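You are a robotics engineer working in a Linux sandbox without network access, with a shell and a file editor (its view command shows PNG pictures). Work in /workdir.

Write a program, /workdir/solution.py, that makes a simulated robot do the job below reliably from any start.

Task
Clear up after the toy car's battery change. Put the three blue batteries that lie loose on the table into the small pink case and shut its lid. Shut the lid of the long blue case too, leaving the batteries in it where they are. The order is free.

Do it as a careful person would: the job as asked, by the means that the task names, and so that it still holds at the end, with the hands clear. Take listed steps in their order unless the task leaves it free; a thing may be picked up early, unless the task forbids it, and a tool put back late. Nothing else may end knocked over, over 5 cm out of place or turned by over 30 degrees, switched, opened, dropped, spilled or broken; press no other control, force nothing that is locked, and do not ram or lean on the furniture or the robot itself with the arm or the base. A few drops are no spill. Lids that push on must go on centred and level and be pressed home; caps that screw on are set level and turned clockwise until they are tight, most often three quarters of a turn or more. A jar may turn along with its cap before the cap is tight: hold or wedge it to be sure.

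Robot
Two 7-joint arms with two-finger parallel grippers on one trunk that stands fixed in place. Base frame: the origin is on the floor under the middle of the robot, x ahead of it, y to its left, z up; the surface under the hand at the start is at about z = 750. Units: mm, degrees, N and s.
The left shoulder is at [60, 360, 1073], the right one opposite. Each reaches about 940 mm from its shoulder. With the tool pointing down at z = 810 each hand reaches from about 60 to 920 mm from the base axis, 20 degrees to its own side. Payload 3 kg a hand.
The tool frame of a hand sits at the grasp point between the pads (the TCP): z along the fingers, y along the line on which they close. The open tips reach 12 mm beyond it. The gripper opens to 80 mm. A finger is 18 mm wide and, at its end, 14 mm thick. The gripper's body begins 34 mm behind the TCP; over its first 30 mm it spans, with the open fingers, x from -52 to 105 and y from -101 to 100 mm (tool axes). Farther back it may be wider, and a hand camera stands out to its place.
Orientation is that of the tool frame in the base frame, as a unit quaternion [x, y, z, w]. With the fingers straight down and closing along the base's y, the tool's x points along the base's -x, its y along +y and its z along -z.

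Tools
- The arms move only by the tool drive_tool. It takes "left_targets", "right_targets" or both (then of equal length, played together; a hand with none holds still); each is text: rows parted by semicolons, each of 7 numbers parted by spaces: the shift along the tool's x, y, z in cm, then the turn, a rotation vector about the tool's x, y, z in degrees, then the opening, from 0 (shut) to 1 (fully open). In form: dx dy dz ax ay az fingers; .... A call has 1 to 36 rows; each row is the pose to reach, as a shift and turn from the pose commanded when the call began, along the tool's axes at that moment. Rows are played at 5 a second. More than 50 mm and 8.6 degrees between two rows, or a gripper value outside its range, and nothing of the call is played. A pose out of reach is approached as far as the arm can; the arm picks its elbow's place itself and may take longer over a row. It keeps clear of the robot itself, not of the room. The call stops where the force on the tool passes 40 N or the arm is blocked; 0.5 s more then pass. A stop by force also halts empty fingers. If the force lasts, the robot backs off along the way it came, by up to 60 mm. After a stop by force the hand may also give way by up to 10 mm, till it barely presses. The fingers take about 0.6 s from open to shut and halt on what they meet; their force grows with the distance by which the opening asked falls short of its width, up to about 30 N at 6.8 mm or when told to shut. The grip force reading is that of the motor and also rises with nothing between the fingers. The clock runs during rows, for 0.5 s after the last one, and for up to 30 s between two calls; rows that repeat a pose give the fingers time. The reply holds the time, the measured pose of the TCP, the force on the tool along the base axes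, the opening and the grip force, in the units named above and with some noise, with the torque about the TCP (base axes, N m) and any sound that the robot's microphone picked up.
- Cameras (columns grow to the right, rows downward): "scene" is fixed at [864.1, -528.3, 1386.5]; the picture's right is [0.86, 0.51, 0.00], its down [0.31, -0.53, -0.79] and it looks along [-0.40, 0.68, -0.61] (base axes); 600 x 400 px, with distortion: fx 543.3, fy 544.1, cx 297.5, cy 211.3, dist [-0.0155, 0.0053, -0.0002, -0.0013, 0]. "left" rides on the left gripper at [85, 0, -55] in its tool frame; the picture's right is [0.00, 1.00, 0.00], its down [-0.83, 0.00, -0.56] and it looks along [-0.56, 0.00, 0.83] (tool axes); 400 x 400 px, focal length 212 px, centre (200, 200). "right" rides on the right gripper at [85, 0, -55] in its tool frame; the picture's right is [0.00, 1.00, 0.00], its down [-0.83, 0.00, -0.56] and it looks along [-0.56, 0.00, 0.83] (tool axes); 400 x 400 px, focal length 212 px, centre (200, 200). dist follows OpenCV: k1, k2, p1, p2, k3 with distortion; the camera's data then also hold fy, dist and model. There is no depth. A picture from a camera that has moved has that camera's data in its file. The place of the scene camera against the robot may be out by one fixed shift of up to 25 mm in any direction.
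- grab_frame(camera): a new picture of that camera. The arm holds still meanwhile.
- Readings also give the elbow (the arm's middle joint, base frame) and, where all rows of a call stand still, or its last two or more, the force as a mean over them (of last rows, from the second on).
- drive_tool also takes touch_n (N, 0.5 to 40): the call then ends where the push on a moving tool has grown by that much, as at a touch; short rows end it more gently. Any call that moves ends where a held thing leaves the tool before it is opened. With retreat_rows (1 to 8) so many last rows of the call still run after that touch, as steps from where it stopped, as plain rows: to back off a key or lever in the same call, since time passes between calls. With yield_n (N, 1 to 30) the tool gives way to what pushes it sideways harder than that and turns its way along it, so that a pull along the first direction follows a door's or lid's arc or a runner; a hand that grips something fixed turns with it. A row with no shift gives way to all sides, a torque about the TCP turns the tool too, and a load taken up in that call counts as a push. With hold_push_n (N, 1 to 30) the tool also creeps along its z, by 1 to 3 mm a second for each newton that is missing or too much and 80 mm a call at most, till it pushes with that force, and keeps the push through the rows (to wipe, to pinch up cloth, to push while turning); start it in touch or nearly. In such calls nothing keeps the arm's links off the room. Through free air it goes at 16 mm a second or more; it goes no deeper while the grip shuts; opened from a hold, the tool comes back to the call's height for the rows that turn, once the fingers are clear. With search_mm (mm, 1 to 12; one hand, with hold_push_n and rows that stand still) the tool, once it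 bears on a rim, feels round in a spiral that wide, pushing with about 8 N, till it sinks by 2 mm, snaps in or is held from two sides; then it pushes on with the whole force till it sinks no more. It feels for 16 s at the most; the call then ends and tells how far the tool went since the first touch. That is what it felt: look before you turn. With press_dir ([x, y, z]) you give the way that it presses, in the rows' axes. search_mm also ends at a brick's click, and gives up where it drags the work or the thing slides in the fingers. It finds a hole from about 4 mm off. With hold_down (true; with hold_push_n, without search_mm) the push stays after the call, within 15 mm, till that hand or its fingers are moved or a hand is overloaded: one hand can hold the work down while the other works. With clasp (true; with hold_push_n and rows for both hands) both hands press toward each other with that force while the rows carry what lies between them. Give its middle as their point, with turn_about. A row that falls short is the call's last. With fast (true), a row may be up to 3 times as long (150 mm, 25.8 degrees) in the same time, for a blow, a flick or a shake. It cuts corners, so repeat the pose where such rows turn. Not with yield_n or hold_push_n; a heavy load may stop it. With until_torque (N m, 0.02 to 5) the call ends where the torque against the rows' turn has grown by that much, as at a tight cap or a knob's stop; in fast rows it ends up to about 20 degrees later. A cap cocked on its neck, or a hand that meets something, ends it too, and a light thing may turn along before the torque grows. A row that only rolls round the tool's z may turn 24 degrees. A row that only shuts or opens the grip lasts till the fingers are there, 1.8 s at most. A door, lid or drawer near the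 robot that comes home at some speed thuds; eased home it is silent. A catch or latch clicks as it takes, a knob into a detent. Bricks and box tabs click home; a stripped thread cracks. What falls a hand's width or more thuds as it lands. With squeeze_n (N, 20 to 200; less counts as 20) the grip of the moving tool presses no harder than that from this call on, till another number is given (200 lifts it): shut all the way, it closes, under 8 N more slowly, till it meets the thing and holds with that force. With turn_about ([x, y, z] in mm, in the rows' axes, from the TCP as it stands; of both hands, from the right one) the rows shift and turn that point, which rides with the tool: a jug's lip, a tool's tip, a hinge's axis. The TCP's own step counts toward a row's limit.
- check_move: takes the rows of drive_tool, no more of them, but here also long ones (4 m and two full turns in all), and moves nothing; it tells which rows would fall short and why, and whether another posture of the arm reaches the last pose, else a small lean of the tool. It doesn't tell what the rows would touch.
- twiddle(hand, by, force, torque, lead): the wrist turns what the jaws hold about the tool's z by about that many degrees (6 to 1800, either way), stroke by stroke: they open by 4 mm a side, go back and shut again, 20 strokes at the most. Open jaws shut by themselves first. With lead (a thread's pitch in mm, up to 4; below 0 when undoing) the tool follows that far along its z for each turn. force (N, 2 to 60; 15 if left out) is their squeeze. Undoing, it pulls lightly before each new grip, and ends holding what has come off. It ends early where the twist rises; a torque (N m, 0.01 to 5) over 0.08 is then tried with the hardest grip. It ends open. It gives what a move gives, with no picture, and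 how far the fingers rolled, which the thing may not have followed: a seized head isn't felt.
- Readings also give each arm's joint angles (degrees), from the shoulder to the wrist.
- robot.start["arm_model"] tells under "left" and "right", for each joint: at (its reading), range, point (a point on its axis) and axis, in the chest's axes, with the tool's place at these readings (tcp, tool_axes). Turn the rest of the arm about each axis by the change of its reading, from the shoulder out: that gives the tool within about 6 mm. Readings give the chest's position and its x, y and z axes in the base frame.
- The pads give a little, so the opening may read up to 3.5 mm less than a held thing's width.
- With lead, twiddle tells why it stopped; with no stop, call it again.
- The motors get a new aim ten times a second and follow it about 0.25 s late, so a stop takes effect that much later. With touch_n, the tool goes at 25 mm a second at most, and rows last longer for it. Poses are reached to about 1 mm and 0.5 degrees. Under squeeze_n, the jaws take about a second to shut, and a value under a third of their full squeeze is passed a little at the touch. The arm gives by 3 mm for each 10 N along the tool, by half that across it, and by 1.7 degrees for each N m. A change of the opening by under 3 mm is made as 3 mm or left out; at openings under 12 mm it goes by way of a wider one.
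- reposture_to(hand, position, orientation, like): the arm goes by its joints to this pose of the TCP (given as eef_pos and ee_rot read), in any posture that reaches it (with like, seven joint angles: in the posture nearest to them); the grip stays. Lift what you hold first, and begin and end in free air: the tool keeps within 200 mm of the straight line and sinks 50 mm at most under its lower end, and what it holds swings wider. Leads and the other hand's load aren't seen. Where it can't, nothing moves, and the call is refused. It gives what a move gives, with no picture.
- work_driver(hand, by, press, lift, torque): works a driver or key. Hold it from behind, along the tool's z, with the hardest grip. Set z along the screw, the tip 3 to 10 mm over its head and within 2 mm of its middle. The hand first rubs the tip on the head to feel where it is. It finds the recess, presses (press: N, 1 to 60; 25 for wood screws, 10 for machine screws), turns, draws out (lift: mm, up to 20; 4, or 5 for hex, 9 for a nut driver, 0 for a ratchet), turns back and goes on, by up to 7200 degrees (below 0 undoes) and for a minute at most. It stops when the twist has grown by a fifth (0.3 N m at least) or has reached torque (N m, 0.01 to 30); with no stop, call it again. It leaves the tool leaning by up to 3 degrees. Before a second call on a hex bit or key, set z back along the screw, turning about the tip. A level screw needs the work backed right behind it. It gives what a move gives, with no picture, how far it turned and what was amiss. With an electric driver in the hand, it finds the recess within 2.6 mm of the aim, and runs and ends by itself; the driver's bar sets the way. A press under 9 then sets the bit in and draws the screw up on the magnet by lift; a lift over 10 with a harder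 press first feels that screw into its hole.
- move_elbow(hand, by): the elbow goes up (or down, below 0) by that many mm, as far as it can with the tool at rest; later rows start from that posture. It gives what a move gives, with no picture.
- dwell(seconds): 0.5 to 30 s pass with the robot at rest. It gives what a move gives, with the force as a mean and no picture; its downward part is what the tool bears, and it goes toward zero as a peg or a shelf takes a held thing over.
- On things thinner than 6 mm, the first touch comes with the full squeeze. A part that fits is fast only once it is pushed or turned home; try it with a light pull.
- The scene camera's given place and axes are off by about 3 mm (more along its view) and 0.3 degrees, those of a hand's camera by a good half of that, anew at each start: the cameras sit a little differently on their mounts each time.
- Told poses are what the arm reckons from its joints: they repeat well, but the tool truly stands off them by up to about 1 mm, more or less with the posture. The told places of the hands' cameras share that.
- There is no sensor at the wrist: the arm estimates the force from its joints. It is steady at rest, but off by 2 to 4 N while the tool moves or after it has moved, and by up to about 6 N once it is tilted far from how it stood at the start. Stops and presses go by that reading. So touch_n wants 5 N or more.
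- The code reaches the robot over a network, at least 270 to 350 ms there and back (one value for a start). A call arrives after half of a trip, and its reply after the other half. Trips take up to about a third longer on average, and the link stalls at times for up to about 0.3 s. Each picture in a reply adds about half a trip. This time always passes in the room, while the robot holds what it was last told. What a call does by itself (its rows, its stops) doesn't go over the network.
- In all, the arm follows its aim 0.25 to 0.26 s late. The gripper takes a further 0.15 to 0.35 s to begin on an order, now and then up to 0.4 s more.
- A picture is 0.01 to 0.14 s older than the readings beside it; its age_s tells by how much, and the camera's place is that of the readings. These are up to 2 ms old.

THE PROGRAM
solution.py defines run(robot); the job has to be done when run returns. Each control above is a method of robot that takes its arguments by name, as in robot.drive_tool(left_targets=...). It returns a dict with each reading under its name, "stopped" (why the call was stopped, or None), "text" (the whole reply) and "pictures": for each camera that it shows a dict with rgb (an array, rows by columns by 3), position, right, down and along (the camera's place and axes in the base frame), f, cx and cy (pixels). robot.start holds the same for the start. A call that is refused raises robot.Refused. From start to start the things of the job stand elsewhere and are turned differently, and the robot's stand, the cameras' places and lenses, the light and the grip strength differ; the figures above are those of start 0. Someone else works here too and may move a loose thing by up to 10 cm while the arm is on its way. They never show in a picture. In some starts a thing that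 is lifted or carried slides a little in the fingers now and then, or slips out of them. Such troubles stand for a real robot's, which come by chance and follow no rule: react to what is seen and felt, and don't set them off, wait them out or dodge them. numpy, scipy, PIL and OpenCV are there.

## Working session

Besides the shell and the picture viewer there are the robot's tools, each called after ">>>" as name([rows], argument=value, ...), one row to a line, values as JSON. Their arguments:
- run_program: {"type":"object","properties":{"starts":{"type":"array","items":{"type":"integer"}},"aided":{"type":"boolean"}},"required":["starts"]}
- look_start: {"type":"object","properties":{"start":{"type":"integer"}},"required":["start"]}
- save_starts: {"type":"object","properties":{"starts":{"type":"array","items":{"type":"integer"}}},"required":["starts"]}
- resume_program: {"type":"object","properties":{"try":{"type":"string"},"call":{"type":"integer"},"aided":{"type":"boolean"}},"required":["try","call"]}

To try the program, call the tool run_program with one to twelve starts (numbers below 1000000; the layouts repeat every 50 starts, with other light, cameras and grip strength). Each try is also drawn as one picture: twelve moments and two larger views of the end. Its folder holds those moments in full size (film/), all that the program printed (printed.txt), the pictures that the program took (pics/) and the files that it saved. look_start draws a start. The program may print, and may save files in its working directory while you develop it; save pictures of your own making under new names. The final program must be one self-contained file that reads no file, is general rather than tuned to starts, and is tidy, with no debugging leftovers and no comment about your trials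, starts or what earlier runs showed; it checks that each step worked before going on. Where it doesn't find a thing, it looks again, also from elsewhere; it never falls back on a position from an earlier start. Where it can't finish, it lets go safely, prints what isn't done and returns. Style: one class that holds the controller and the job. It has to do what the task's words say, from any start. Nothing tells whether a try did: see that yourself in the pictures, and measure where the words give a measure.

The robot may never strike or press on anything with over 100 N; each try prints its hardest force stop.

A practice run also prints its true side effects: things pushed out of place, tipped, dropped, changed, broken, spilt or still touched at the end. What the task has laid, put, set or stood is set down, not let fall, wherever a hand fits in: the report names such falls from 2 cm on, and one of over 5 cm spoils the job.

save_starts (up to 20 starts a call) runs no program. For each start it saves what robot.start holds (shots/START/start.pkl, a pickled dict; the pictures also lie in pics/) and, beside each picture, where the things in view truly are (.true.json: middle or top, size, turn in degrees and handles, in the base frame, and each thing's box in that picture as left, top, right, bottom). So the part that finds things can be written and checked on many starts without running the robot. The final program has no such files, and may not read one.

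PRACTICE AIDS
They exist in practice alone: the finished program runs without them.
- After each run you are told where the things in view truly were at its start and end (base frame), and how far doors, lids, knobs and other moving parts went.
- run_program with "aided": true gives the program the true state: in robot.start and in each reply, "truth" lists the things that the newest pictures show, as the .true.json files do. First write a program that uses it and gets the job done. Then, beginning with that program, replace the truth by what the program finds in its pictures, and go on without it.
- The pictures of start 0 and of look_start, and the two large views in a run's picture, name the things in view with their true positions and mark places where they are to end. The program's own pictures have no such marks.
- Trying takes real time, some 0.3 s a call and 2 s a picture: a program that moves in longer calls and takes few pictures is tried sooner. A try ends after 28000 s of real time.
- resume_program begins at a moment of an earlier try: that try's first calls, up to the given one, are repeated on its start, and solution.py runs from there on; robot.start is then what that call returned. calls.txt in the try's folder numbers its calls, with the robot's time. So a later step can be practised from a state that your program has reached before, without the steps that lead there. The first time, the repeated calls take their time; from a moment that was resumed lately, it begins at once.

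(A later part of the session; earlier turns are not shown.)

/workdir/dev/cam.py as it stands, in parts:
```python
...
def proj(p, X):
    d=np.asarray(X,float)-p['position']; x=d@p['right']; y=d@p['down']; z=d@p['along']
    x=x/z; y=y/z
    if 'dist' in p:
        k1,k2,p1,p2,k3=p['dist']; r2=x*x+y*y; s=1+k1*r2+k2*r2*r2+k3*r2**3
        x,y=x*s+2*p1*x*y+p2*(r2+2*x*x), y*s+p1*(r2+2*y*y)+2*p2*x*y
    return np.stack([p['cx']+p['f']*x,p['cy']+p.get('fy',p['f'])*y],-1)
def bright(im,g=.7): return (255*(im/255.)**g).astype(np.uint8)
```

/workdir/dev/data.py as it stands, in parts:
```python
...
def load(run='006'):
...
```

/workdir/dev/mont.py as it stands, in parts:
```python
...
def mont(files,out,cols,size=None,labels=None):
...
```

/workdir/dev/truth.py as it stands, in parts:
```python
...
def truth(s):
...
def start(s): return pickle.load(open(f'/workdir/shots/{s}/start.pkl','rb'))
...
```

```bash
cd /workdir; ls; ls src dev runs; cat src/00_head.py; cat src/20_see.py
```

```text
dev
pics
runs
shots
solution.py
src
start0
dev:
base.py
cam.py
data.py
m1.png
m2.png
m3.png
mont.py
stats.py
truth.py
tsee.py

runs:
003_start0
004_start4
005_start4
006_start0
006_start11
006_start16
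006_start18
006_start2
006_start26
006_start3
006_start5
006_start6
006_start7
006_start8
006_start9

src:
00_head.py
20_see.py
"""Put the three loose batteries into the pink case and shut the lids of both cases.

Lengths are in mm and angles in degrees, in the base frame unless said otherwise.
A battery's pose is (x, y, heading of its white end); a case's pose is
(x, y, heading from its middle to its hinge, angle of its lid).
"""
import itertools
from types import SimpleNamespace

import cv2
import numpy as np
from scipy import ndimage, optimize
from scipy.spatial.transform import Rotation

TABLE = 750.0
UP = np.array([0.0, 0.0, 1.0])
HANDS = ("left", "right")

BATTERY_COUNT = 3
BATTERY_RADIUS, BATTERY_HALF = 7.0, 25.0
WHITE_FROM = 9.0             # where the white end begins, from the battery's middle
WALL, LID_DEPTH = 4.0, 9.0   # of either case
PINK = SimpleNamespace(name="pink", length=112.0, width=88.0, height=22.0)
BLUE = SimpleNamespace(name="blue", length=200.0, width=74.0, height=20.0)

MAP_STEP = 2.0
MAP_X, MAP_Y = np.arange(200.0, 1100.0, MAP_STEP), np.arange(-640.0, 640.0, MAP_STEP)
FINE = 2                     # outlines are fitted on pictures enlarged this many times


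def heading(angle):
    """Level unit vector(s) pointing that many degrees from the base's x."""
    angle = np.radians(angle)
    return np.stack([np.cos(angle), np.sin(angle), np.zeros_like(angle)], axis=-1)


def wrap(angle, period=360.0):
    return (angle + period / 2) % period - period / 2


def ramp(value, low, high):
    """0 up to low, 1 from high on, linear between."""
    return np.clip((value - low) / (high - low), 0.0, 1.0)


    # ------------------------------------------------------------------ pictures

    def make_view(self, hand, picture):
        """Turn a picture into maps of evidence: +1 for a thing, -1 against, 0 where hidden.

        Colours are taken as log ratios against the wood, which cancels shadows and cast.
        """
        light = np.log(cv2.GaussianBlur(picture["rgb"].astype(np.float32), (0, 0), 0.8) + 2)
        chroma = light[..., [0, 2]] - light[..., [1]]
        sample = chroma[:len(chroma) * 3 // 5:3, ::3].reshape(-1, 2)
        usual = self.wood.setdefault(hand, np.median(sample, axis=0))
        red, blue = (sample - usual).T
        alike = (abs(red + blue / 3) < 0.04) & (abs(blue) < 0.15)
        wood = np.median(sample[alike], axis=0) if alike.mean() > 0.1 else usual
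        red, blue = cv2.split(cv2.resize(chroma - wood, None, fx=FINE, fy=FINE))
        rosy, grey = red + blue / 3, blue - 2 * red
        covered = ramp(grey, 0.17, 0.33)
        teal = ramp(-rosy, 0.05, 0.13) * ramp(-red - 0.55 * blue, -0.05, 0.03) * ramp(blue, 0.08, 0.22)
        label = ramp(blue, 0.42, 0.58) * ramp(rosy, -0.14, -0.08)
        pink = ramp(rosy, 0.025, 0.065) * ramp(blue, -0.12, -0.02) * (1 - ramp(rosy, 0.22, 0.3))
        bare = 1 - covered
        return SimpleNamespace(
            origin=picture["position"], f=picture["f"] * FINE,
            axes=np.array([picture["right"], picture["down"], picture["along"]]),
            centre=np.array([picture["cx"], picture["cy"]]) * FINE - 0.5,
            maps=dict(pink=(2 * pink - 1) * bare, blue=teal - bare * (1 - teal),
                      label=label - bare - teal, white=covered - 1.5 * label - bare - teal,
                      wood=bare * (1 - ramp(abs(rosy), 0.05, 0.09)) * ramp(blue, -0.5, -0.35)))

    @staticmethod
    def project(view, points):
        """Pixels of base-frame points; those behind the camera land far outside."""
        local = (points - view.origin) @ view.axes.T
        return view.centre + view.f * local[..., :2] / np.maximum(local[..., 2:], 5.0)

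    def table_map(self, views, name, height):
        """One kind of evidence on a level plane, averaged over the views; 0 where unseen."""
        x, y = np.meshgrid(MAP_X, MAP_Y, indexing="ij")
        points = np.stack([x, y, np.full_like(x, height)], axis=-1)
        total, weights = np.zeros_like(x), np.full_like(x, 1e-12)
        for view in views:
            pixels = self.project(view, points).astype(np.float32)
            evidence = view.maps[name]
            inside = ((pixels > 0) & (pixels < np.array(evidence.shape[::-1]) - 1)).all(axis=-1)
            weight = inside / ((points - view.origin) ** 2).sum(axis=-1)
            total += weight * cv2.remap(evidence, pixels, None, cv2.INTER_LINEAR)
            weights += weight
        return (total / weights).astype(np.float32)

    @staticmethod
    def map_point(index):
        return np.array([MAP_X[0], MAP_Y[0]]) + MAP_STEP * np.asarray(index)

    def outline(self, view, solids, pad=0):
        """The pixels covered by convex solids: a window of the picture and a mask in it."""
        size = np.array(view.maps["wood"].shape[::-1])
        corners = [np.clip(self.project(view, solid), -2000, 3000) for solid in solids]
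        every = np.concatenate(corners)
        low = np.clip(every.min(axis=0) - pad - 1, 0, size - 1).astype(int)
        high = np.clip(every.max(axis=0) + pad + 2, low + 1, size).astype(int)
        mask = np.zeros((high - low)[::-1], np.uint8)
        for points in corners:
            cv2.fillConvexPoly(mask, cv2.convexHull(((points - low) * 16).astype(np.int32)), 1, shift=4)
        return np.s_[low[1]:high[1], low[0]:high[0]], mask

    def support(self, views, parts):
        """Evidence summed over the outlines of parts, which maps a map's name to solids."""
        total = 0.0
        for view, (name, solids) in itertools.product(views, parts.items()):
            window, mask = self.outline(view, solids)
            total += cv2.mean(view.maps[name][window], mask)[0] * cv2.countNonZero(mask)
        return total

    def fit(self, views, model, pose, steps, rounds=150):
        """The pose near the given one whose outline has most support, and that support."""
        pose = np.array(pose, float)
        for step in steps:
            simplex = pose + np.vstack([np.zeros(len(pose)), step * np.eye(len(pose))])
            best = optimize.minimize(
                lambda p: -self.support(views, model(p)), pose, method="Nelder-Mead",
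                options=dict(initial_simplex=simplex, maxfev=rounds, xatol=step / 20, fatol=np.inf))
            pose = best.x
        return pose, -best.fun

    def agreement(self, views, name, solids):
        """Mean evidence within an outline less what spills round it: 1 for a perfect match."""
        within, around = [], []
        for view in views:
            window, mask = self.outline(view, solids, pad=12)
            evidence = view.maps[name][window]
            inner, outer = (cv2.dilate(mask, np.ones((n, n), np.uint8)) for n in (9, 25))
            within.append(evidence[mask > 0])
            around.append(evidence[outer > inner])
        within, around = np.concatenate(within), np.concatenate(around)
        if len(within) < 100 or len(around) == 0:
            return 0.0
        return within.mean() - 2 * np.maximum(around, 0).mean()

    # ------------------------------------------------------------------ shapes

    @staticmethod
    def case_frames(case, pose):
        """Origin and axes (as rows) of a case's base and of its lid, whose origin is the hinge."""
        back, along = heading(pose[2]), heading(pose[2] - 90)
        foot = np.array([pose[0], pose[1], TABLE])
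        hinge = foot + back * case.width / 2 + UP * case.height
        cos, sin, _ = heading(np.clip(pose[3], 0.0, 95.0))
        return ((foot, np.array([along, back, UP])),
                (hinge, np.array([along, UP * sin - back * cos, UP * cos + back * sin])))

    def case_model(self, case, pose):
        """Base and lid as two convex solids with rounded corners."""
        (foot, base_axes), (hinge, lid_axes) = self.case_frames(case, pose)
        round_off = heading(np.repeat([0, 90, 180, 270], 4) + np.tile([0.01, 30, 60, 89.99], 4))
        rim = np.sign(round_off) * (np.array([case.length, case.width, 0]) / 2 - CORNER) + CORNER * round_off
        face = rim - BEVEL * round_off
        base = np.vstack([face, rim + UP * BEVEL, rim + UP * case.height])
        lid = np.vstack([rim, face + UP * LID_SEEN]) + [0, case.width / 2, 0]
        return {case.name: [foot + base @ base_axes, hinge + lid @ lid_axes]}

    @staticmethod
    def battery_model(middle, axis):
        """The blue and the white part of a battery as two cylinders."""
        side = np.cross(axis, UP)
        side /= np.linalg.norm(side)
        ring = middle + BATTERY_RADIUS * heading(np.arange(0, 360, 30))[:, :2] @ [side, np.cross(axis, side)]
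        foot, seam, top = (ring + axis * at for at in (-BATTERY_HALF, WHITE_FROM, BATTERY_HALF - 1))
        return {"label": [np.vstack([foot, seam])], "white": [np.vstack([seam, top])]}

    def lying_model(self, pose, floor):
        return self.battery_model(np.array([pose[0], pose[1], floor + BATTERY_RADIUS]), heading(pose[2]))

    # ------------------------------------------------------------------ finding things

    def find_case(self, case, views, near=None):
        """The pose of a case in the views, or None. With near, it is sought round that pose."""
        def model(pose):
            return self.case_model(case, pose)

        def match(pose):
            return self.agreement(views, case.name, model(pose)[case.name])

        def refine(pose):
            pose = self.fit(views, model, pose, (6, 2))[0]
            return np.array([pose[0], pose[1], wrap(pose[2]), np.clip(pose[3], 0.0, 95.0)])

        if near is not None:
            pose = refine(near)
            if match(pose) > 0.6 and np.linalg.norm(pose[:2] - near[:2]) < 10:
                return pose
        colour = np.maximum(self.table_map(views, case.name, TABLE + case.height / 2), 0)
        heat = ndimage.uniform_filter(colour, int(case.width / MAP_STEP))
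        if near is not None:
            heat *= np.hypot(*np.meshgrid(MAP_X - near[0], MAP_Y - near[1], indexing="ij")) < 200
        lid = 90.0 if near is None else near[3]
        found = []
        for _ in range(3):
            index = np.unravel_index(heat.argmax(), heat.shape)
            if heat[index] < 0.2:
                break
            seed = self.map_point(index)
            heat *= np.hypot(*np.meshgrid(MAP_X - seed[0], MAP_Y - seed[1], indexing="ij")) > case.length
            tries = [self.fit(views, lambda p: model([*p, lid]), [*seed, turn], (20,), rounds=45)
                     for turn in range(0, 360, 30)]
            found += [refine([*pose, lid]) for pose, _ in sorted(tries, key=lambda t: -t[1])[:2]]
        found = [pose for pose in found if match(pose) > 0.45]
        return max(found, key=lambda pose: self.support(views, model(pose)), default=None)

    def find_batteries(self, views, floor=TABLE):
        """Poses of the batteries that lie at that level in the views, the clearest first."""
        label, white = (self.table_map(views, name, floor + BATTERY_RADIUS) for name in ("label", "white"))
        blobs, _ = ndimage.label(label > 0.2)
        areas = np.bincount(blobs.ravel()) * MAP_STEP ** 2
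        seeds = (blobs > 0) & ((areas > 120) & (areas < 2500))[blobs]
        spots = self.map_point(np.argwhere(ndimage.binary_dilation(seeds, iterations=2)))
        turns = np.arange(0.0, 360.0, 10.0)
        poses = np.column_stack([np.repeat(spots, len(turns), axis=0), np.tile(turns, len(spots))])
        poses[:, :2] += heading(poses[:, 2])[:, :2] * (BATTERY_HALF - WHITE_FROM) / 2

        def score(evidence, stations):
            total = 0.0
            for along, across in itertools.product(stations, (-4.5, 0.0, 4.5)):
                points = poses[:, :2] + (heading(poses[:, 2]) * along + heading(poses[:, 2] + 90) * across)[:, :2]
                total += ndimage.map_coordinates(evidence, ((points - self.map_point((0, 0))) / MAP_STEP).T, order=1)
            return total / (3 * len(stations))

        found = []
        blue, pale = score(label, (-21, -15, -9, -3, 3)), score(white, (14, 20))
        quality = np.where((blue > 0.25) & (pale > -0.3), 0.7 * blue + 0.3 * pale, 0.0)
        while len(poses) and quality.max() > 0.25:
            first = poses[quality.argmax()]
            pose = self.fit(views, lambda p: self.lying_model(p, floor), first, (3, 1), rounds=80)[0]
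            found.append(pose)
            for taken in (first, pose):
                quality[self.battery_gap(taken, poses) < -4] = 0.0
        return found

    @staticmethod
    def battery_gap(pose, others):
        """Free distance between a lying battery and each of some others."""
        stations = np.linspace(-1, 1, 7)[:, None] * (BATTERY_HALF - BATTERY_RADIUS)
        own = pose[:2] + stations * heading(pose[2])[:2]
        theirs = others[:, None, :2] + stations * heading(others[:, 2])[:, None, :2]
        return np.linalg.norm(theirs[:, :, None] - own, axis=-1).min(axis=(1, 2)) - 2 * BATTERY_RADIUS
```

```bash
cd /workdir; cat dev/base.py; cat dev/tsee.py; cat dev/data.py; cat dev/truth.py; cat dev/mont.py; cat dev/cam.py
```

```text
import numpy as np, pickle, time
from scipy.spatial.transform import Rotation as Rot

def down(yaw, pitch=0, roll=0):
    return Rot.from_euler('z', yaw, degrees=True) * Rot.from_quat([0,1,0,0]) * Rot.from_euler('yx', [pitch, roll], degrees=True)

class Kin:
    def __init__(s, start, h):
        m = start['arm_model'][h]
        o = np.array(start['chest position']); A = np.array(start['chest axes']).T
        s.q0 = np.radians(m['at']); s.lo, s.hi = np.radians(m['range']).T
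        s.pt = np.array(m['point'])@A.T+o; s.ax = np.array(m['axis'])@A.T
        s.ax /= np.linalg.norm(s.ax,axis=1)[:,None]
        s.tcp = A@np.array(m['tcp'])+o; s.R0 = Rot.from_matrix(A@np.array(m['tool_axes']).T).as_matrix()
    def fk(s, q):
        n=len(q); R=np.tile(np.eye(3),(n,1,1)); t=np.zeros((n,3)); P=[];A=[]
        for j in range(7):
            P.append(R@s.pt[j]+t); A.append(R@s.ax[j])
            Q=Rot.from_rotvec((q[:,j]-s.q0[j])[:,None]*s.ax[j]).as_matrix()
            t=t+np.einsum('nij,nj->ni',R,s.pt[j]-Q@s.pt[j]); R=R@Q
        return R@s.tcp+t, R@s.R0, np.stack(P,1), np.stack(A,1)
    def ik(s, p, R, q, it=60):
        q=q.copy()
        for i in range(it):
            x,M,P,A=s.fk(q)
            e=np.hstack([(p-x)/300, Rot.from_matrix(R@M.transpose(0,2,1)).as_rotvec()])
            J=np.concatenate([np.cross(A,x[:,None]-P)/300,A],2).transpose(0,2,1)
            dq=(J.transpose(0,2,1)@np.linalg.solve(J@J.transpose(0,2,1)+2e-3*np.eye(6),e[...,None]))[...,0]
            dq*=np.minimum(1,.3/np.maximum(abs(dq).max(1),1e-9))[:,None]
            q=np.clip(q+dq,s.lo+.05,s.hi-.05)
        return q, np.linalg.norm(e,axis=1)*300
    def solve(s,p,R):
        seeds=np.radians([[15,15,0,110,0,60,a] for a in (-170,-80,10,90)])
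        q,e=s.ik(np.tile(p,(4,1)),np.tile(R.as_matrix(),(4,1,1)),seeds)
        k=np.argmin(e*10+abs(q-seeds)[:,[2,4]].sum(1)); return np.degrees(q[k]), e[k]

class B:
    def __init__(s, robot):
        s.r = robot; s.last = robot.start; s.log=[]
        s.kin={h:Kin(robot.start,h) for h in ('left','right')} if 'arm_model' in robot.start else None
    def pose(s, h):
        return np.array(s.last[h+'_eef_pos']), Rot.from_quat(s.last[h+'_ee_rot'])
    def rows(s, h, p, R, g, step=40, ang=8):
        p0, R0 = s.pose(h)
        d = R0.inv().apply(np.array(p)-p0); rv = (R0.inv()*R).as_rotvec(degrees=True)
        n = max(1, int(np.ceil(max(np.linalg.norm(d)/step, np.linalg.norm(rv)/ang))))
        return '; '.join(' '.join('%.3f'%v for v in [*(d*k/n/10), *(rv*k/n), g]) for k in range(1,n+1))
    def rep(s,tag,h,p):
        l=s.last
        print(tag,h,np.round(p,1),'->',l[h+'_eef_pos'],'F',l[h+'_force'],'w',l[h+'_grip_width'],l[h+'_finger_force'],l['stopped'],l['time_s'],l[h+'_joint angles'],{k:v for k,v in l.items() if not k.startswith(('left_','right_','chest','truth','pictures','text','stopped','time_s')) and 'allow a turn' not in k})
    def go(s, h, p, R, g, step=40, **kw):
        s.last = s.r.drive_tool(**{h+'_targets': s.rows(h,p,R,g,step)}, **kw); s.rep('GO',h,p)
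        return s.last
    def path(s,h,ps,R,g,**kw):
        p0,R0=s.pose(h); rv=(R0.inv()*R).as_rotvec(degrees=True)
        rows='; '.join(' '.join('%.3f'%v for v in [*(R0.inv().apply(np.array(p)-p0)/10),*rv,g]) for p in ps)
        s.last = s.r.drive_tool(**{h+'_targets': rows}, **kw); s.rep('PATH',h,ps[-1]); return s.last
    def jump(s,h,p,R):
        q,e=s.kin[h].solve(np.array(p,float),R)
        try:
            s.last=s.r.reposture_to(hand=h,position=[float(v) for v in p],orientation=[float(v) for v in R.as_quat()],like=[float(v) for v in q])
        except s.r.Refused as x:
            print('REFUSED',h,p,q.round(),e,x); return None
        print('  like',q.round(),round(e,2)); s.rep('JUMP',h,p); return s.last
    def grab(s, c):
        r = s.r.grab_frame(camera=c); r['state']={k:v for k,v in s.last.items() if k not in('pictures','truth')}; s.log.append(r); return r
    def save(s): pickle.dump(s.log, open('log.pkl','wb'))
import sys,time
from data import *
src=open('/workdir/src/00_head.py').read()+'CORNER,BEVEL,LID_SEEN=8.,2.,7.\nclass C:\n    def __init__(s): s.wood={}\n'+open('/workdir/src/20_see.py').read()
exec(src)
D=load(); np.set_printoptions(precision=1,suppress=True,linewidth=200)
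def tr(th):
    c=[t for t in th if t['name']=='pink case'][0]; b=[t for t in th if t['name']=='blue case'][0]
    return np.array([*c['centre'][:2],c['yaw']+90,90]),np.array([*b['centre'][:2],0,90]),np.array([[*t['centre'][:2],t['yaw']] for t in th if t['name']=='toy car battery'])
def err(p,t):
    if p is None: return None
    e=p-t; e[2]=wrap(e[2]); return e
if __name__=='__main__':
  for s,(L,th) in D.items():
    c=C(); P,B,bats=tr(th)
    for r in L: r['v']=c.make_view(r['cam'],r['pic'])
    sv=[r['v'] for i,r in enumerate(L) if r['tag']=='survey' and not (i and (r['pic']['position']==L[i-1]['pic']['position']).all())]
    t=time.time(); p=c.find_case(PINK,sv); b=c.find_case(BLUE,sv); t1=time.time()-t; t=time.time(); f=c.find_batteries(sv)
    ag=lambda case,p,v: round(float(c.agreement(v,case.name,c.case_model(case,p)[case.name])),2)
    print(s,'pink',err(p,P),ag(PINK,P,sv),'blue',err(b,B),ag(BLUE,B,sv),'t',round(t1,1),round(time.time()-t,1))
    def be(f):
        o=[]
        for q in f:
            k=np.argmin(np.hypot(*(bats[:,:2]-q[:2]).T)); e=err(q,bats[k]); o.append(str(e) if abs(e[:2]).max()<15 else '!'+str(q.round()))
        return ' '.join(o)
    print('    bats',be([q for q in f if abs(q[0]-B[0])>40 or abs(q[1]-B[1])>100]))
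    print('    close',*[r['tag'][0]+str(err(c.find_case(PINK,[r['v']],p),P))+str(ag(PINK,P,[r['v']])) for r in L if r['tag'] in('pink','hover')],*[err(c.find_case(BLUE,[r['v']],b),B) for r in L if r['tag']=='blue'])
import pickle,glob,numpy as np
def load(run='006'):
    D={}
    for f in sorted(glob.glob(f'/workdir/runs/{run}_start*/log.pkl')):
        s=int(f.split('start')[1].split('/')[0]); L=pickle.load(open(f,'rb')); th={}
        for r in L:
            r['pic']=list(r['pictures'].values())[0]; r['cam']=list(r['pictures'])[0]
            for t in r['truth']:
                if 'centre' in t: th[(t['name'],tuple(t['centre']))]=t
        D[s]=(L,list(th.values()))
    return D
import json,glob,pickle,numpy as np
def truth(s):
    T={}
    out=[]
    for c in ('scene','left','right'):
        for t in json.load(open(f'/workdir/shots/{s}/pics/000_{c}.true.json'))['things']:
            key=(t['name'],tuple(t.get('centre',t.get('top'))), 'top' in t)
            if key not in T:
                T[key]=t; t['seen']=[]
            if 'box' in t: T[key]['seen'].append(c)
    return list(T.values())
def start(s): return pickle.load(open(f'/workdir/shots/{s}/start.pkl','rb'))
if __name__=='__main__':
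  for s in range(30):
    T=truth(s); st=start(s)
    print('==',s,'L',st['left_eef_pos'],st['left_ee_rot'],'R',st['right_eef_pos'],'chest',st['chest position'], 'scene',st['pictures']['scene']['position'])
    for t in sorted(T,key=lambda t:t['name']):
        if 'top' in t or t['name']=='new battery': continue
        print('   ',t['name'],t.get('centre'),t.get('size'),t.get('yaw'),t.get('pivot',''),t.get('axis',''),t.get('now',''),t.get('shut_open',''),''.join(x[0] for x in t['seen']))
from PIL import Image, ImageDraw
import sys
def mont(files,out,cols,size=None,labels=None):
    ims=[Image.open(f).convert('RGB') if isinstance(f,str) else Image.fromarray(f) for f in files]
    if size: ims=[i.resize(size,Image.LANCZOS) for i in ims]
    w=max(i.width for i in ims);h=max(i.height for i in ims)
    rows=(len(ims)+cols-1)//cols
    M=Image.new('RGB',(w*cols,h*rows))
    for k,i in enumerate(ims):
        if labels: ImageDraw.Draw(i).text((3,3),str(labels[k]),fill=(255,255,0))
        M.paste(i,((k%cols)*w,(k//cols)*h))
    M.save(out)
import numpy as np, cv2
def proj(p, X):
    d=np.asarray(X,float)-p['position']; x=d@p['right']; y=d@p['down']; z=d@p['along']
    x=x/z; y=y/z
    if 'dist' in p:
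        k1,k2,p1,p2,k3=p['dist']; r2=x*x+y*y; s=1+k1*r2+k2*r2*r2+k3*r2**3
        x,y=x*s+2*p1*x*y+p2*(r2+2*x*x), y*s+p1*(r2+2*y*y)+2*p2*x*y
    return np.stack([p['cx']+p['f']*x,p['cy']+p.get('fy',p['f'])*y],-1)
def bright(im,g=.7): return (255*(im/255.)**g).astype(np.uint8)
```

View /workdir/runs/005_start4/film.png

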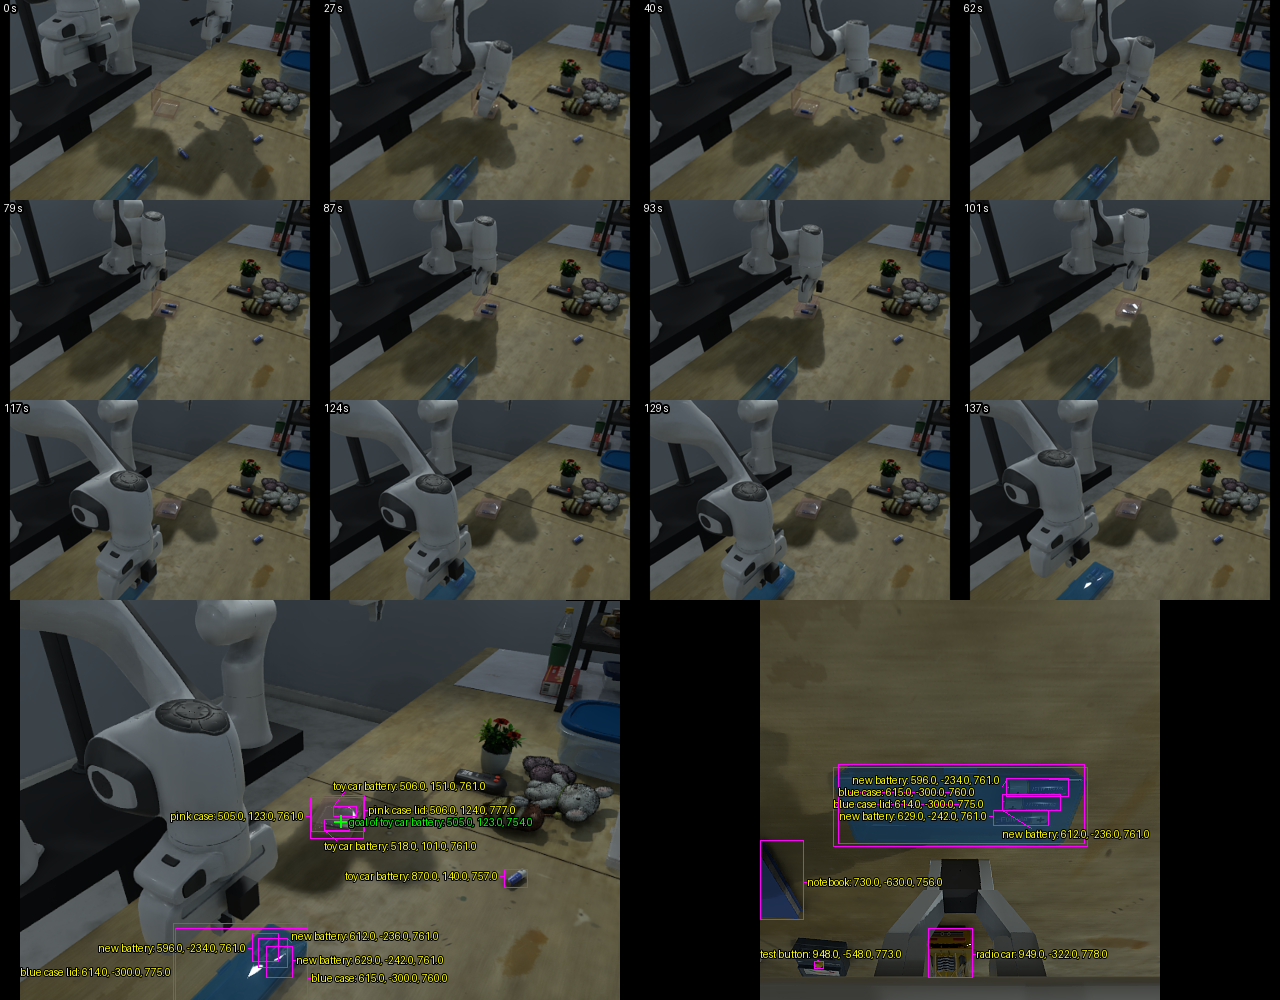

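```bash
cd /workdir/dev; python -c "
from truth import *
for s in range(30):
    T=truth(s); st=start(s)
    o=[]
    for t in sorted(T,key=lambda t:t['name']):
        if 'top' in t or t['name']=='new battery': continue
        o.append('%s(%d,%d,%d)'%(t['name'].split()[-1][:3] if 'case' not in t['name'] else t['name'][:4],*t['centre'][:2],t['yaw']))
    print(s,' '.join(o))
T=truth(0)
for t in T: print({k:v for k,v in t.items() if k not in('box','seen')})
"
```

```text
Traceback (most recent call last):
  File "<string>", line 8, in <module>
    o.append('%s(%d,%d,%d)'%(t['name'].split()[-1][:3] if 'case' not in t['name'] else t['name'][:4],*t['centre'][:2],t['yaw']))
                                                                                                                      ~^^^^^^^
KeyError: 'yaw'
```

```bash
cd /workdir/dev; python -c "
from truth import *
for s in range(30):
    T=truth(s); st=start(s)
    o=[]
    for t in sorted(T,key=lambda t:t['name']):
        if 'top' in t or t['name'] not in ('pink case','blue case','toy car battery'): continue
        o.append('%s(%d,%d,%d)'%('b' if 'case' not in t['name'] else t['name'][0].upper(),*t['centre'][:2],t.get('yaw',-999)))
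    print(s,' '.join(o), st['chest position'])
T=truth(0)
for t in T: print({k:v for k,v in t.items() if k not in('box','seen')})
print(start(0)['arm_model']['left'])
"
```

```text
0 B(570,-200,-90) P(563,58,44) b(763,151,96) b(604,200,41) b(733,32,-16) [0.0, -0.3, 1072.9]
1 B(520,-250,-90) P(544,1,-101) b(858,103,-17) b(463,135,-69) b(457,223,64) [0.1, 0.0, 1072.8]
2 B(570,-200,-90) P(698,71,179) b(591,173,41) b(485,237,86) b(454,57,113) [0.0, -0.0, 1072.9]
3 B(670,-250,-90) P(706,100,11) b(533,10,-26) b(672,224,10) b(580,164,-21) [0.1, -0.0, 1073.0]
4 B(620,-300,-90) P(498,122,105) b(680,-71,156) b(870,140,70) b(666,225,-26) [0.2, 0.2, 1073.1]
5 B(470,-200,-90) P(513,8,-3) b(645,71,166) b(747,206,-106) b(355,141,151) [-0.1, 0.1, 1072.9]
6 B(670,-200,-90) P(738,94,-171) b(808,203,37) b(937,217,-65) b(545,41,-81) [0.1, -0.2, 1072.9]
7 B(620,-250,-90) P(768,151,-90) b(634,4,-63) b(560,274,75) b(542,194,-72) [-0.0, -0.0, 1073.0]
8 B(620,-300,-90) P(857,67,12) b(650,-68,1) b(868,179,66) b(520,186,-38) [-0.1, -0.1, 1073.0]
9 B(570,-250,-90) P(742,141,44) b(677,-48,-44) b(520,118,156) b(456,1,89) [-0.0, -0.1, 1073.2]
10 B(570,-200,-90) P(688,75,-139) b(638,283,119) b(577,325,-11) b(480,156,12) [-0.0, -0.0, 1073.0]
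11 B(670,-250,-90) P(652,13,-146) b(702,226,125) b(779,39,113) b(531,212,54) [-0.2, 0.1, 1072.8]
12 B(470,-200,-90) b(778,230,136) b(704,146,70) b(502,194,11) [-0.0, 0.1, 1073.1]
13 B(620,-200,-90) P(675,73,-79) b(484,262,-105) b(554,332,-166) b(538,245,-119) [-0.3, -0.1, 1073.1]
14 B(620,-250,-90) P(749,26,56) b(763,135,18) b(734,234,-7) b(520,274,94) [0.1, 0.0, 1073.0]
15 B(620,-250,-90) P(705,-30,151) b(632,129,161) b(492,91,67) b(507,187,-23) [0.1, 0.2, 1073.0]
16 B(570,-200,-90) P(541,278,55) b(820,245,-37) b(760,245,121) b(724,322,-151) [0.1, -0.1, 1073.0]
17 B(620,-200,-90) P(522,94,157) b(648,23,7) b(720,157,-97) b(495,214,32) [-0.1, -0.1, 1072.8]
18 B(620,-250,-90) b(721,115,-133) b(610,186,-25) b(691,187,-174) [0.0, 0.0, 1072.9]
19 B(620,-300,-90) P(670,28,73) b(728,218,2) b(829,31,-148) b(527,115,67) [-0.2, 0.2, 1072.9]
20 B(570,-200,-90) P(662,-12,-161) b(721,93,104) b(513,112,112) b(606,275,-19) [-0.1, -0.1, 1073.2]
21 B(670,-300,-90) P(701,-25,112) b(570,54,99) b(640,169,-169) b(541,-77,-150) [0.1, 0.2, 1072.9]
22 B(570,-250,-90) P(455,39,-57) b(769,133,-179) b(720,64,-16) b(494,155,179) [-0.1, -0.0, 1073.0]
23 B(620,-250,-90) P(720,-23,10) b(626,78,-58) b(487,98,110) b(570,-9,10) [0.0, -0.1, 1073.0]
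24 B(570,-200,-90) P(815,61,65) b(500,143,73) b(565,149,-104) b(628,340,-1) [0.1, 0.1, 1072.9]
25 B(620,-250,-90) P(736,51,137) b(745,193,125) b(550,33,117) b(591,164,-70) [-0.0, 0.2, 1073.0]
26 B(620,-300,-90) P(745,-210,155) b(861,47,159) b(710,-85,-61) b(770,170,-137) [-0.1, 0.0, 1073.1]
27 B(620,-250,-90) P(511,-19,158) b(712,131,17) b(699,50,-153) b(537,120,-149) [-0.0, -0.1, 1073.0]
28 B(570,-250,-90) P(693,15,-45) b(862,158,72) b(853,268,2) b(503,91,-170) [-0.0, 0.1, 1073.0]
29 B(620,-250,-90) P(805,-31,-102) b(733,264,168) b(595,274,-58) b(666,284,1) [0.1, 0.1, 1073.0]
{'name': 'toy car battery', 'centre': [763.0, 151.0, 757.0], 'size': [50.0, 14.0, 14.0], 'yaw': 96.0, 'tilt': 0, 'foot_top_z': [750.0, 764.0]}
{'name': 'pink case', 'top': [563.0, 58.0, 754.0], 'size': [104.0, 80.0], 'yaw': 44.0}
{'name': 'toy car battery', 'centre': [604.0, 200.0, 757.0], 'size': [50.0, 14.0, 14.0], 'yaw': 41.0, 'tilt': 0, 'foot_top_z': [750.0, 764.0]}
{'name': 'toy car battery', 'centre': [733.0, 32.0, 757.0], 'size': [50.0, 14.0, 14.0], 'yaw': -16.0, 'tilt': 0, 'foot_top_z': [750.0, 764.0]}
{'name': 'pink case lid', 'centre': [528.0, 94.0, 818.0], 'handles': [[531.0, 92.0, 865.0]], 'moves': 'turns', 'axis': [-0.72, -0.69, 0.0], 'pivot': [532.0, 90.0, 772.0], 'now': 90.0, 'shut_open': [0.0, 95.0]}
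{'name': 'blue case lid', 'centre': [613.0, -200.0, 808.0], 'handles': [[610.0, -200.0, 849.0]], 'moves': 'turns', 'axis': [0.0, 1.0, 0.0], 'pivot': [608.0, -200.0, 770.0], 'now': 90.0, 'shut_open': [0.0, 95.0]}
{'name': 'blue case', 'centre': [570.0, -200.0, 760.0], 'size': [200.0, 74.0, 20.0], 'yaw': -90.0, 'tilt': 0, 'foot_top_z': [750.0, 770.0]}
{'name': 'pink case', 'centre': [563.0, 58.0, 761.0], 'size': [112.0, 88.0, 22.0], 'yaw': 44.0, 'tilt': 0, 'foot_top_z': [750.0, 772.0]}
{'name': 'new battery', 'centre': [550.0, -134.0, 761.0], 'size': [50.0, 14.0, 14.0], 'yaw': -88.0, 'tilt': 7, 'foot_top_z': [753.0, 769.0]}
{'name': 'new battery', 'centre': [566.0, -136.0, 761.0], 'size': [50.0, 14.0, 14.0], 'yaw': -91.0, 'tilt': 7, 'foot_top_z': [753.0, 769.0]}
{'name': 'new battery', 'centre': [583.0, -142.0, 761.0], 'size': [50.0, 14.0, 14.0], 'yaw': 94.0, 'tilt': 7, 'foot_top_z': [753.0, 769.0]}
{'name': 'plush bee', 'centre': [767.0, 417.0, 778.0], 'corners': [[823.0, 436.0, 777.0], [712.0, 439.0, 759.0], [715.0, 390.0, 761.0], [806.0, 393.0, 775.0]], 'top_z': 814.0}
{'at': [14.16, -3.39, 5.0, 118.62, 0.33, 64.77, 19.01], 'range': [[-164.0, 164.0], [-99.0, 99.0], [-164.0, 164.0], [6.0, 174.0], [-164.0, 164.0], [-33.0, 179.0], [-209.0, 119.0]], 'point': [[60.0, 360.0, 0.0], [60.0, 360.0, 0.0], [41.9, 364.6, 315.4], [119.7, 337.5, 320.3], [481.2, 212.5, 231.1], [481.2, 212.5, 231.1], [564.4, 183.9, 124.1]], 'axis': [[0.0, 0.0, -1.0], [0.2446, 0.9696, 0.0], [0.0573, -0.0144, -0.9983], [0.3279, 0.9447, 0.0051], [-0.8552, 0.2945, 0.4265], [0.3256, 0.9455, 0.0], [0.0002, 0.0, 1.0]], 'slides': [False, False, False, False, False, False, False], 'tcp': [564.4, 183.9, 24.1], 'tool_axes': [[-1.0, -0.0001, 0.0002], [-0.0001, 1.0, 0.0], [-0.0002, 0.0, -1.0]]}
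```

```bash
cd /workdir/dev; python -c "
import pickle,numpy as np
from mont import *
from cam import *
L=pickle.load(open('../runs/005_start4/log.pkl','rb'))
ims=[];lab=[]
for i,r in enumerate(L):
    c=list(r['pictures'])[0]; s=r['state']
    print(i,c,s.get(c+'_eef_pos'),s.get(c+'_grip_width'))
    if c!='scene': ims.append(bright(r['pictures'][c]['rgb'])); lab.append(i)
mont(ims[:16],'m1.png',4,(330,330),lab)
"; cat ../runs/005_start4/calls.txt | head -5 | cut -c1-250
```

```text
0 left [681.0, -70.5, 830.3] 35.6
1 left [680.3, -71.1, 780.0] 35.6
2 left [678.8, -71.3, 765.5] 12.9
3 left [680.9, -71.7, 919.4] 12.9
4 left [541.6, 107.0, 920.3] 12.9
5 left [531.7, 104.3, 849.5] 12.9
6 left [513.0, 97.7, 800.2] 12.9
7 left [512.5, 99.8, 769.3] 12.9
8 scene None None
9 left [531.8, 104.6, 849.5] 17.9
10 left [540.7, 106.8, 920.3] 80.0
11 left [666.0, 225.4, 829.4] 36.1
12 left [666.5, 224.9, 780.1] 36.1
13 left [667.0, 224.8, 766.1] 12.7
14 left [665.8, 225.5, 919.2] 12.9
15 left [527.9, 156.6, 920.3] 12.9
16 left [518.8, 154.1, 850.4] 12.9
17 left [498.7, 149.9, 799.7] 12.9
18 left [499.2, 149.5, 770.5] 12.9
19 scene None None
20 left [517.9, 154.8, 850.0] 17.9
21 left [527.9, 157.1, 919.9] 80.0
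22 scene None None
23 scene None None
24 scene None None
25 scene None None
26 scene None None
27 scene None None
28 scene None None
29 scene None None
30 scene None None
31 scene None None
32 scene None None
33 scene None None
34 scene None None
35 left [523.4, 130.2, 867.8] 0.0
36 right [597.6, -301.3, 940.5] 80.0
37 scene None None
38 scene None None
39 scene None None
40 scene None None
41 scene None None
42 scene None None
43 scene None None
44 scene None None
45 scene None None
46 scene None None
47 scene None None
48 scene None None
49 scene None None
50 right [585.9, -300.0, 866.1] 0.0
1 1.6 s reposture_to
2 4.0 s reposture_to
3 5.8 s drive_tool
4 6.2 s grab_frame
5 7.7 s drive_tool
```

View /workdir/dev/m1.png

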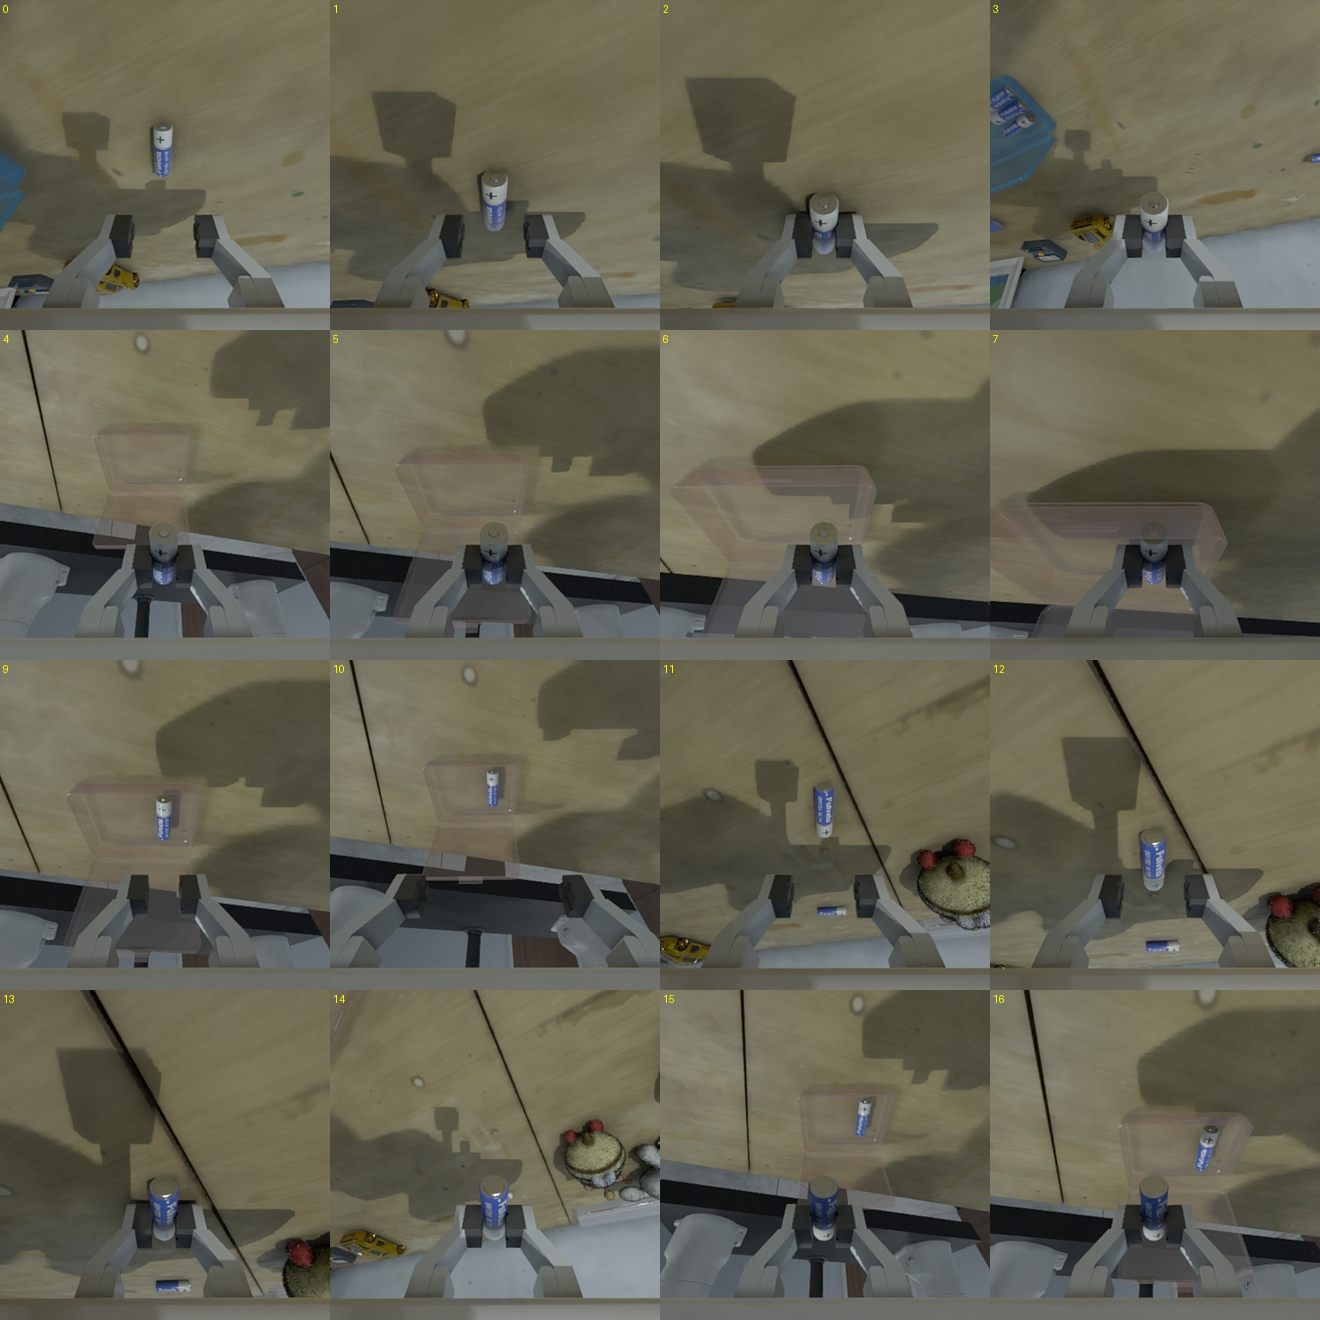

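```bash
cd /workdir/dev; python -c "
import pickle,numpy as np,cv2
from mont import *
from cam import *
from scipy.spatial.transform import Rotation as R
L=pickle.load(open('../runs/005_start4/log.pkl','rb'))
out=[]
for i in (1,13):
  r=L[i]; s=r['state']; p=r['pictures']['left']; P=np.array(s['left_eef_pos']); Q=R.from_quat(s['left_ee_rot']); w=s['left_grip_width']
  im=cv2.resize(bright(p['rgb']),None,fx=4,fy=4,interpolation=cv2.INTER_CUBIC)
  for sg in(-1,1):
   for x,col in((9,(255,0,0)),(-9,(0,255,0))):
    prof=[(0,12),(14,12),(14,-7),(26,-24),(26,-34),(8,-34),(8,-20),(0,-9)]
    pts=np.array([[x,sg*(w/2+y),z] for y,z in prof]); uv=proj(p,P+Q.apply(pts))*4
    cv2.polylines(im,[uv.astype(np.int32)],True,col,1)
  out.append(im[850:1600,200:1400])
mont(out,'m1.png',1,(960,600))
"
```

```text
(no output)
```

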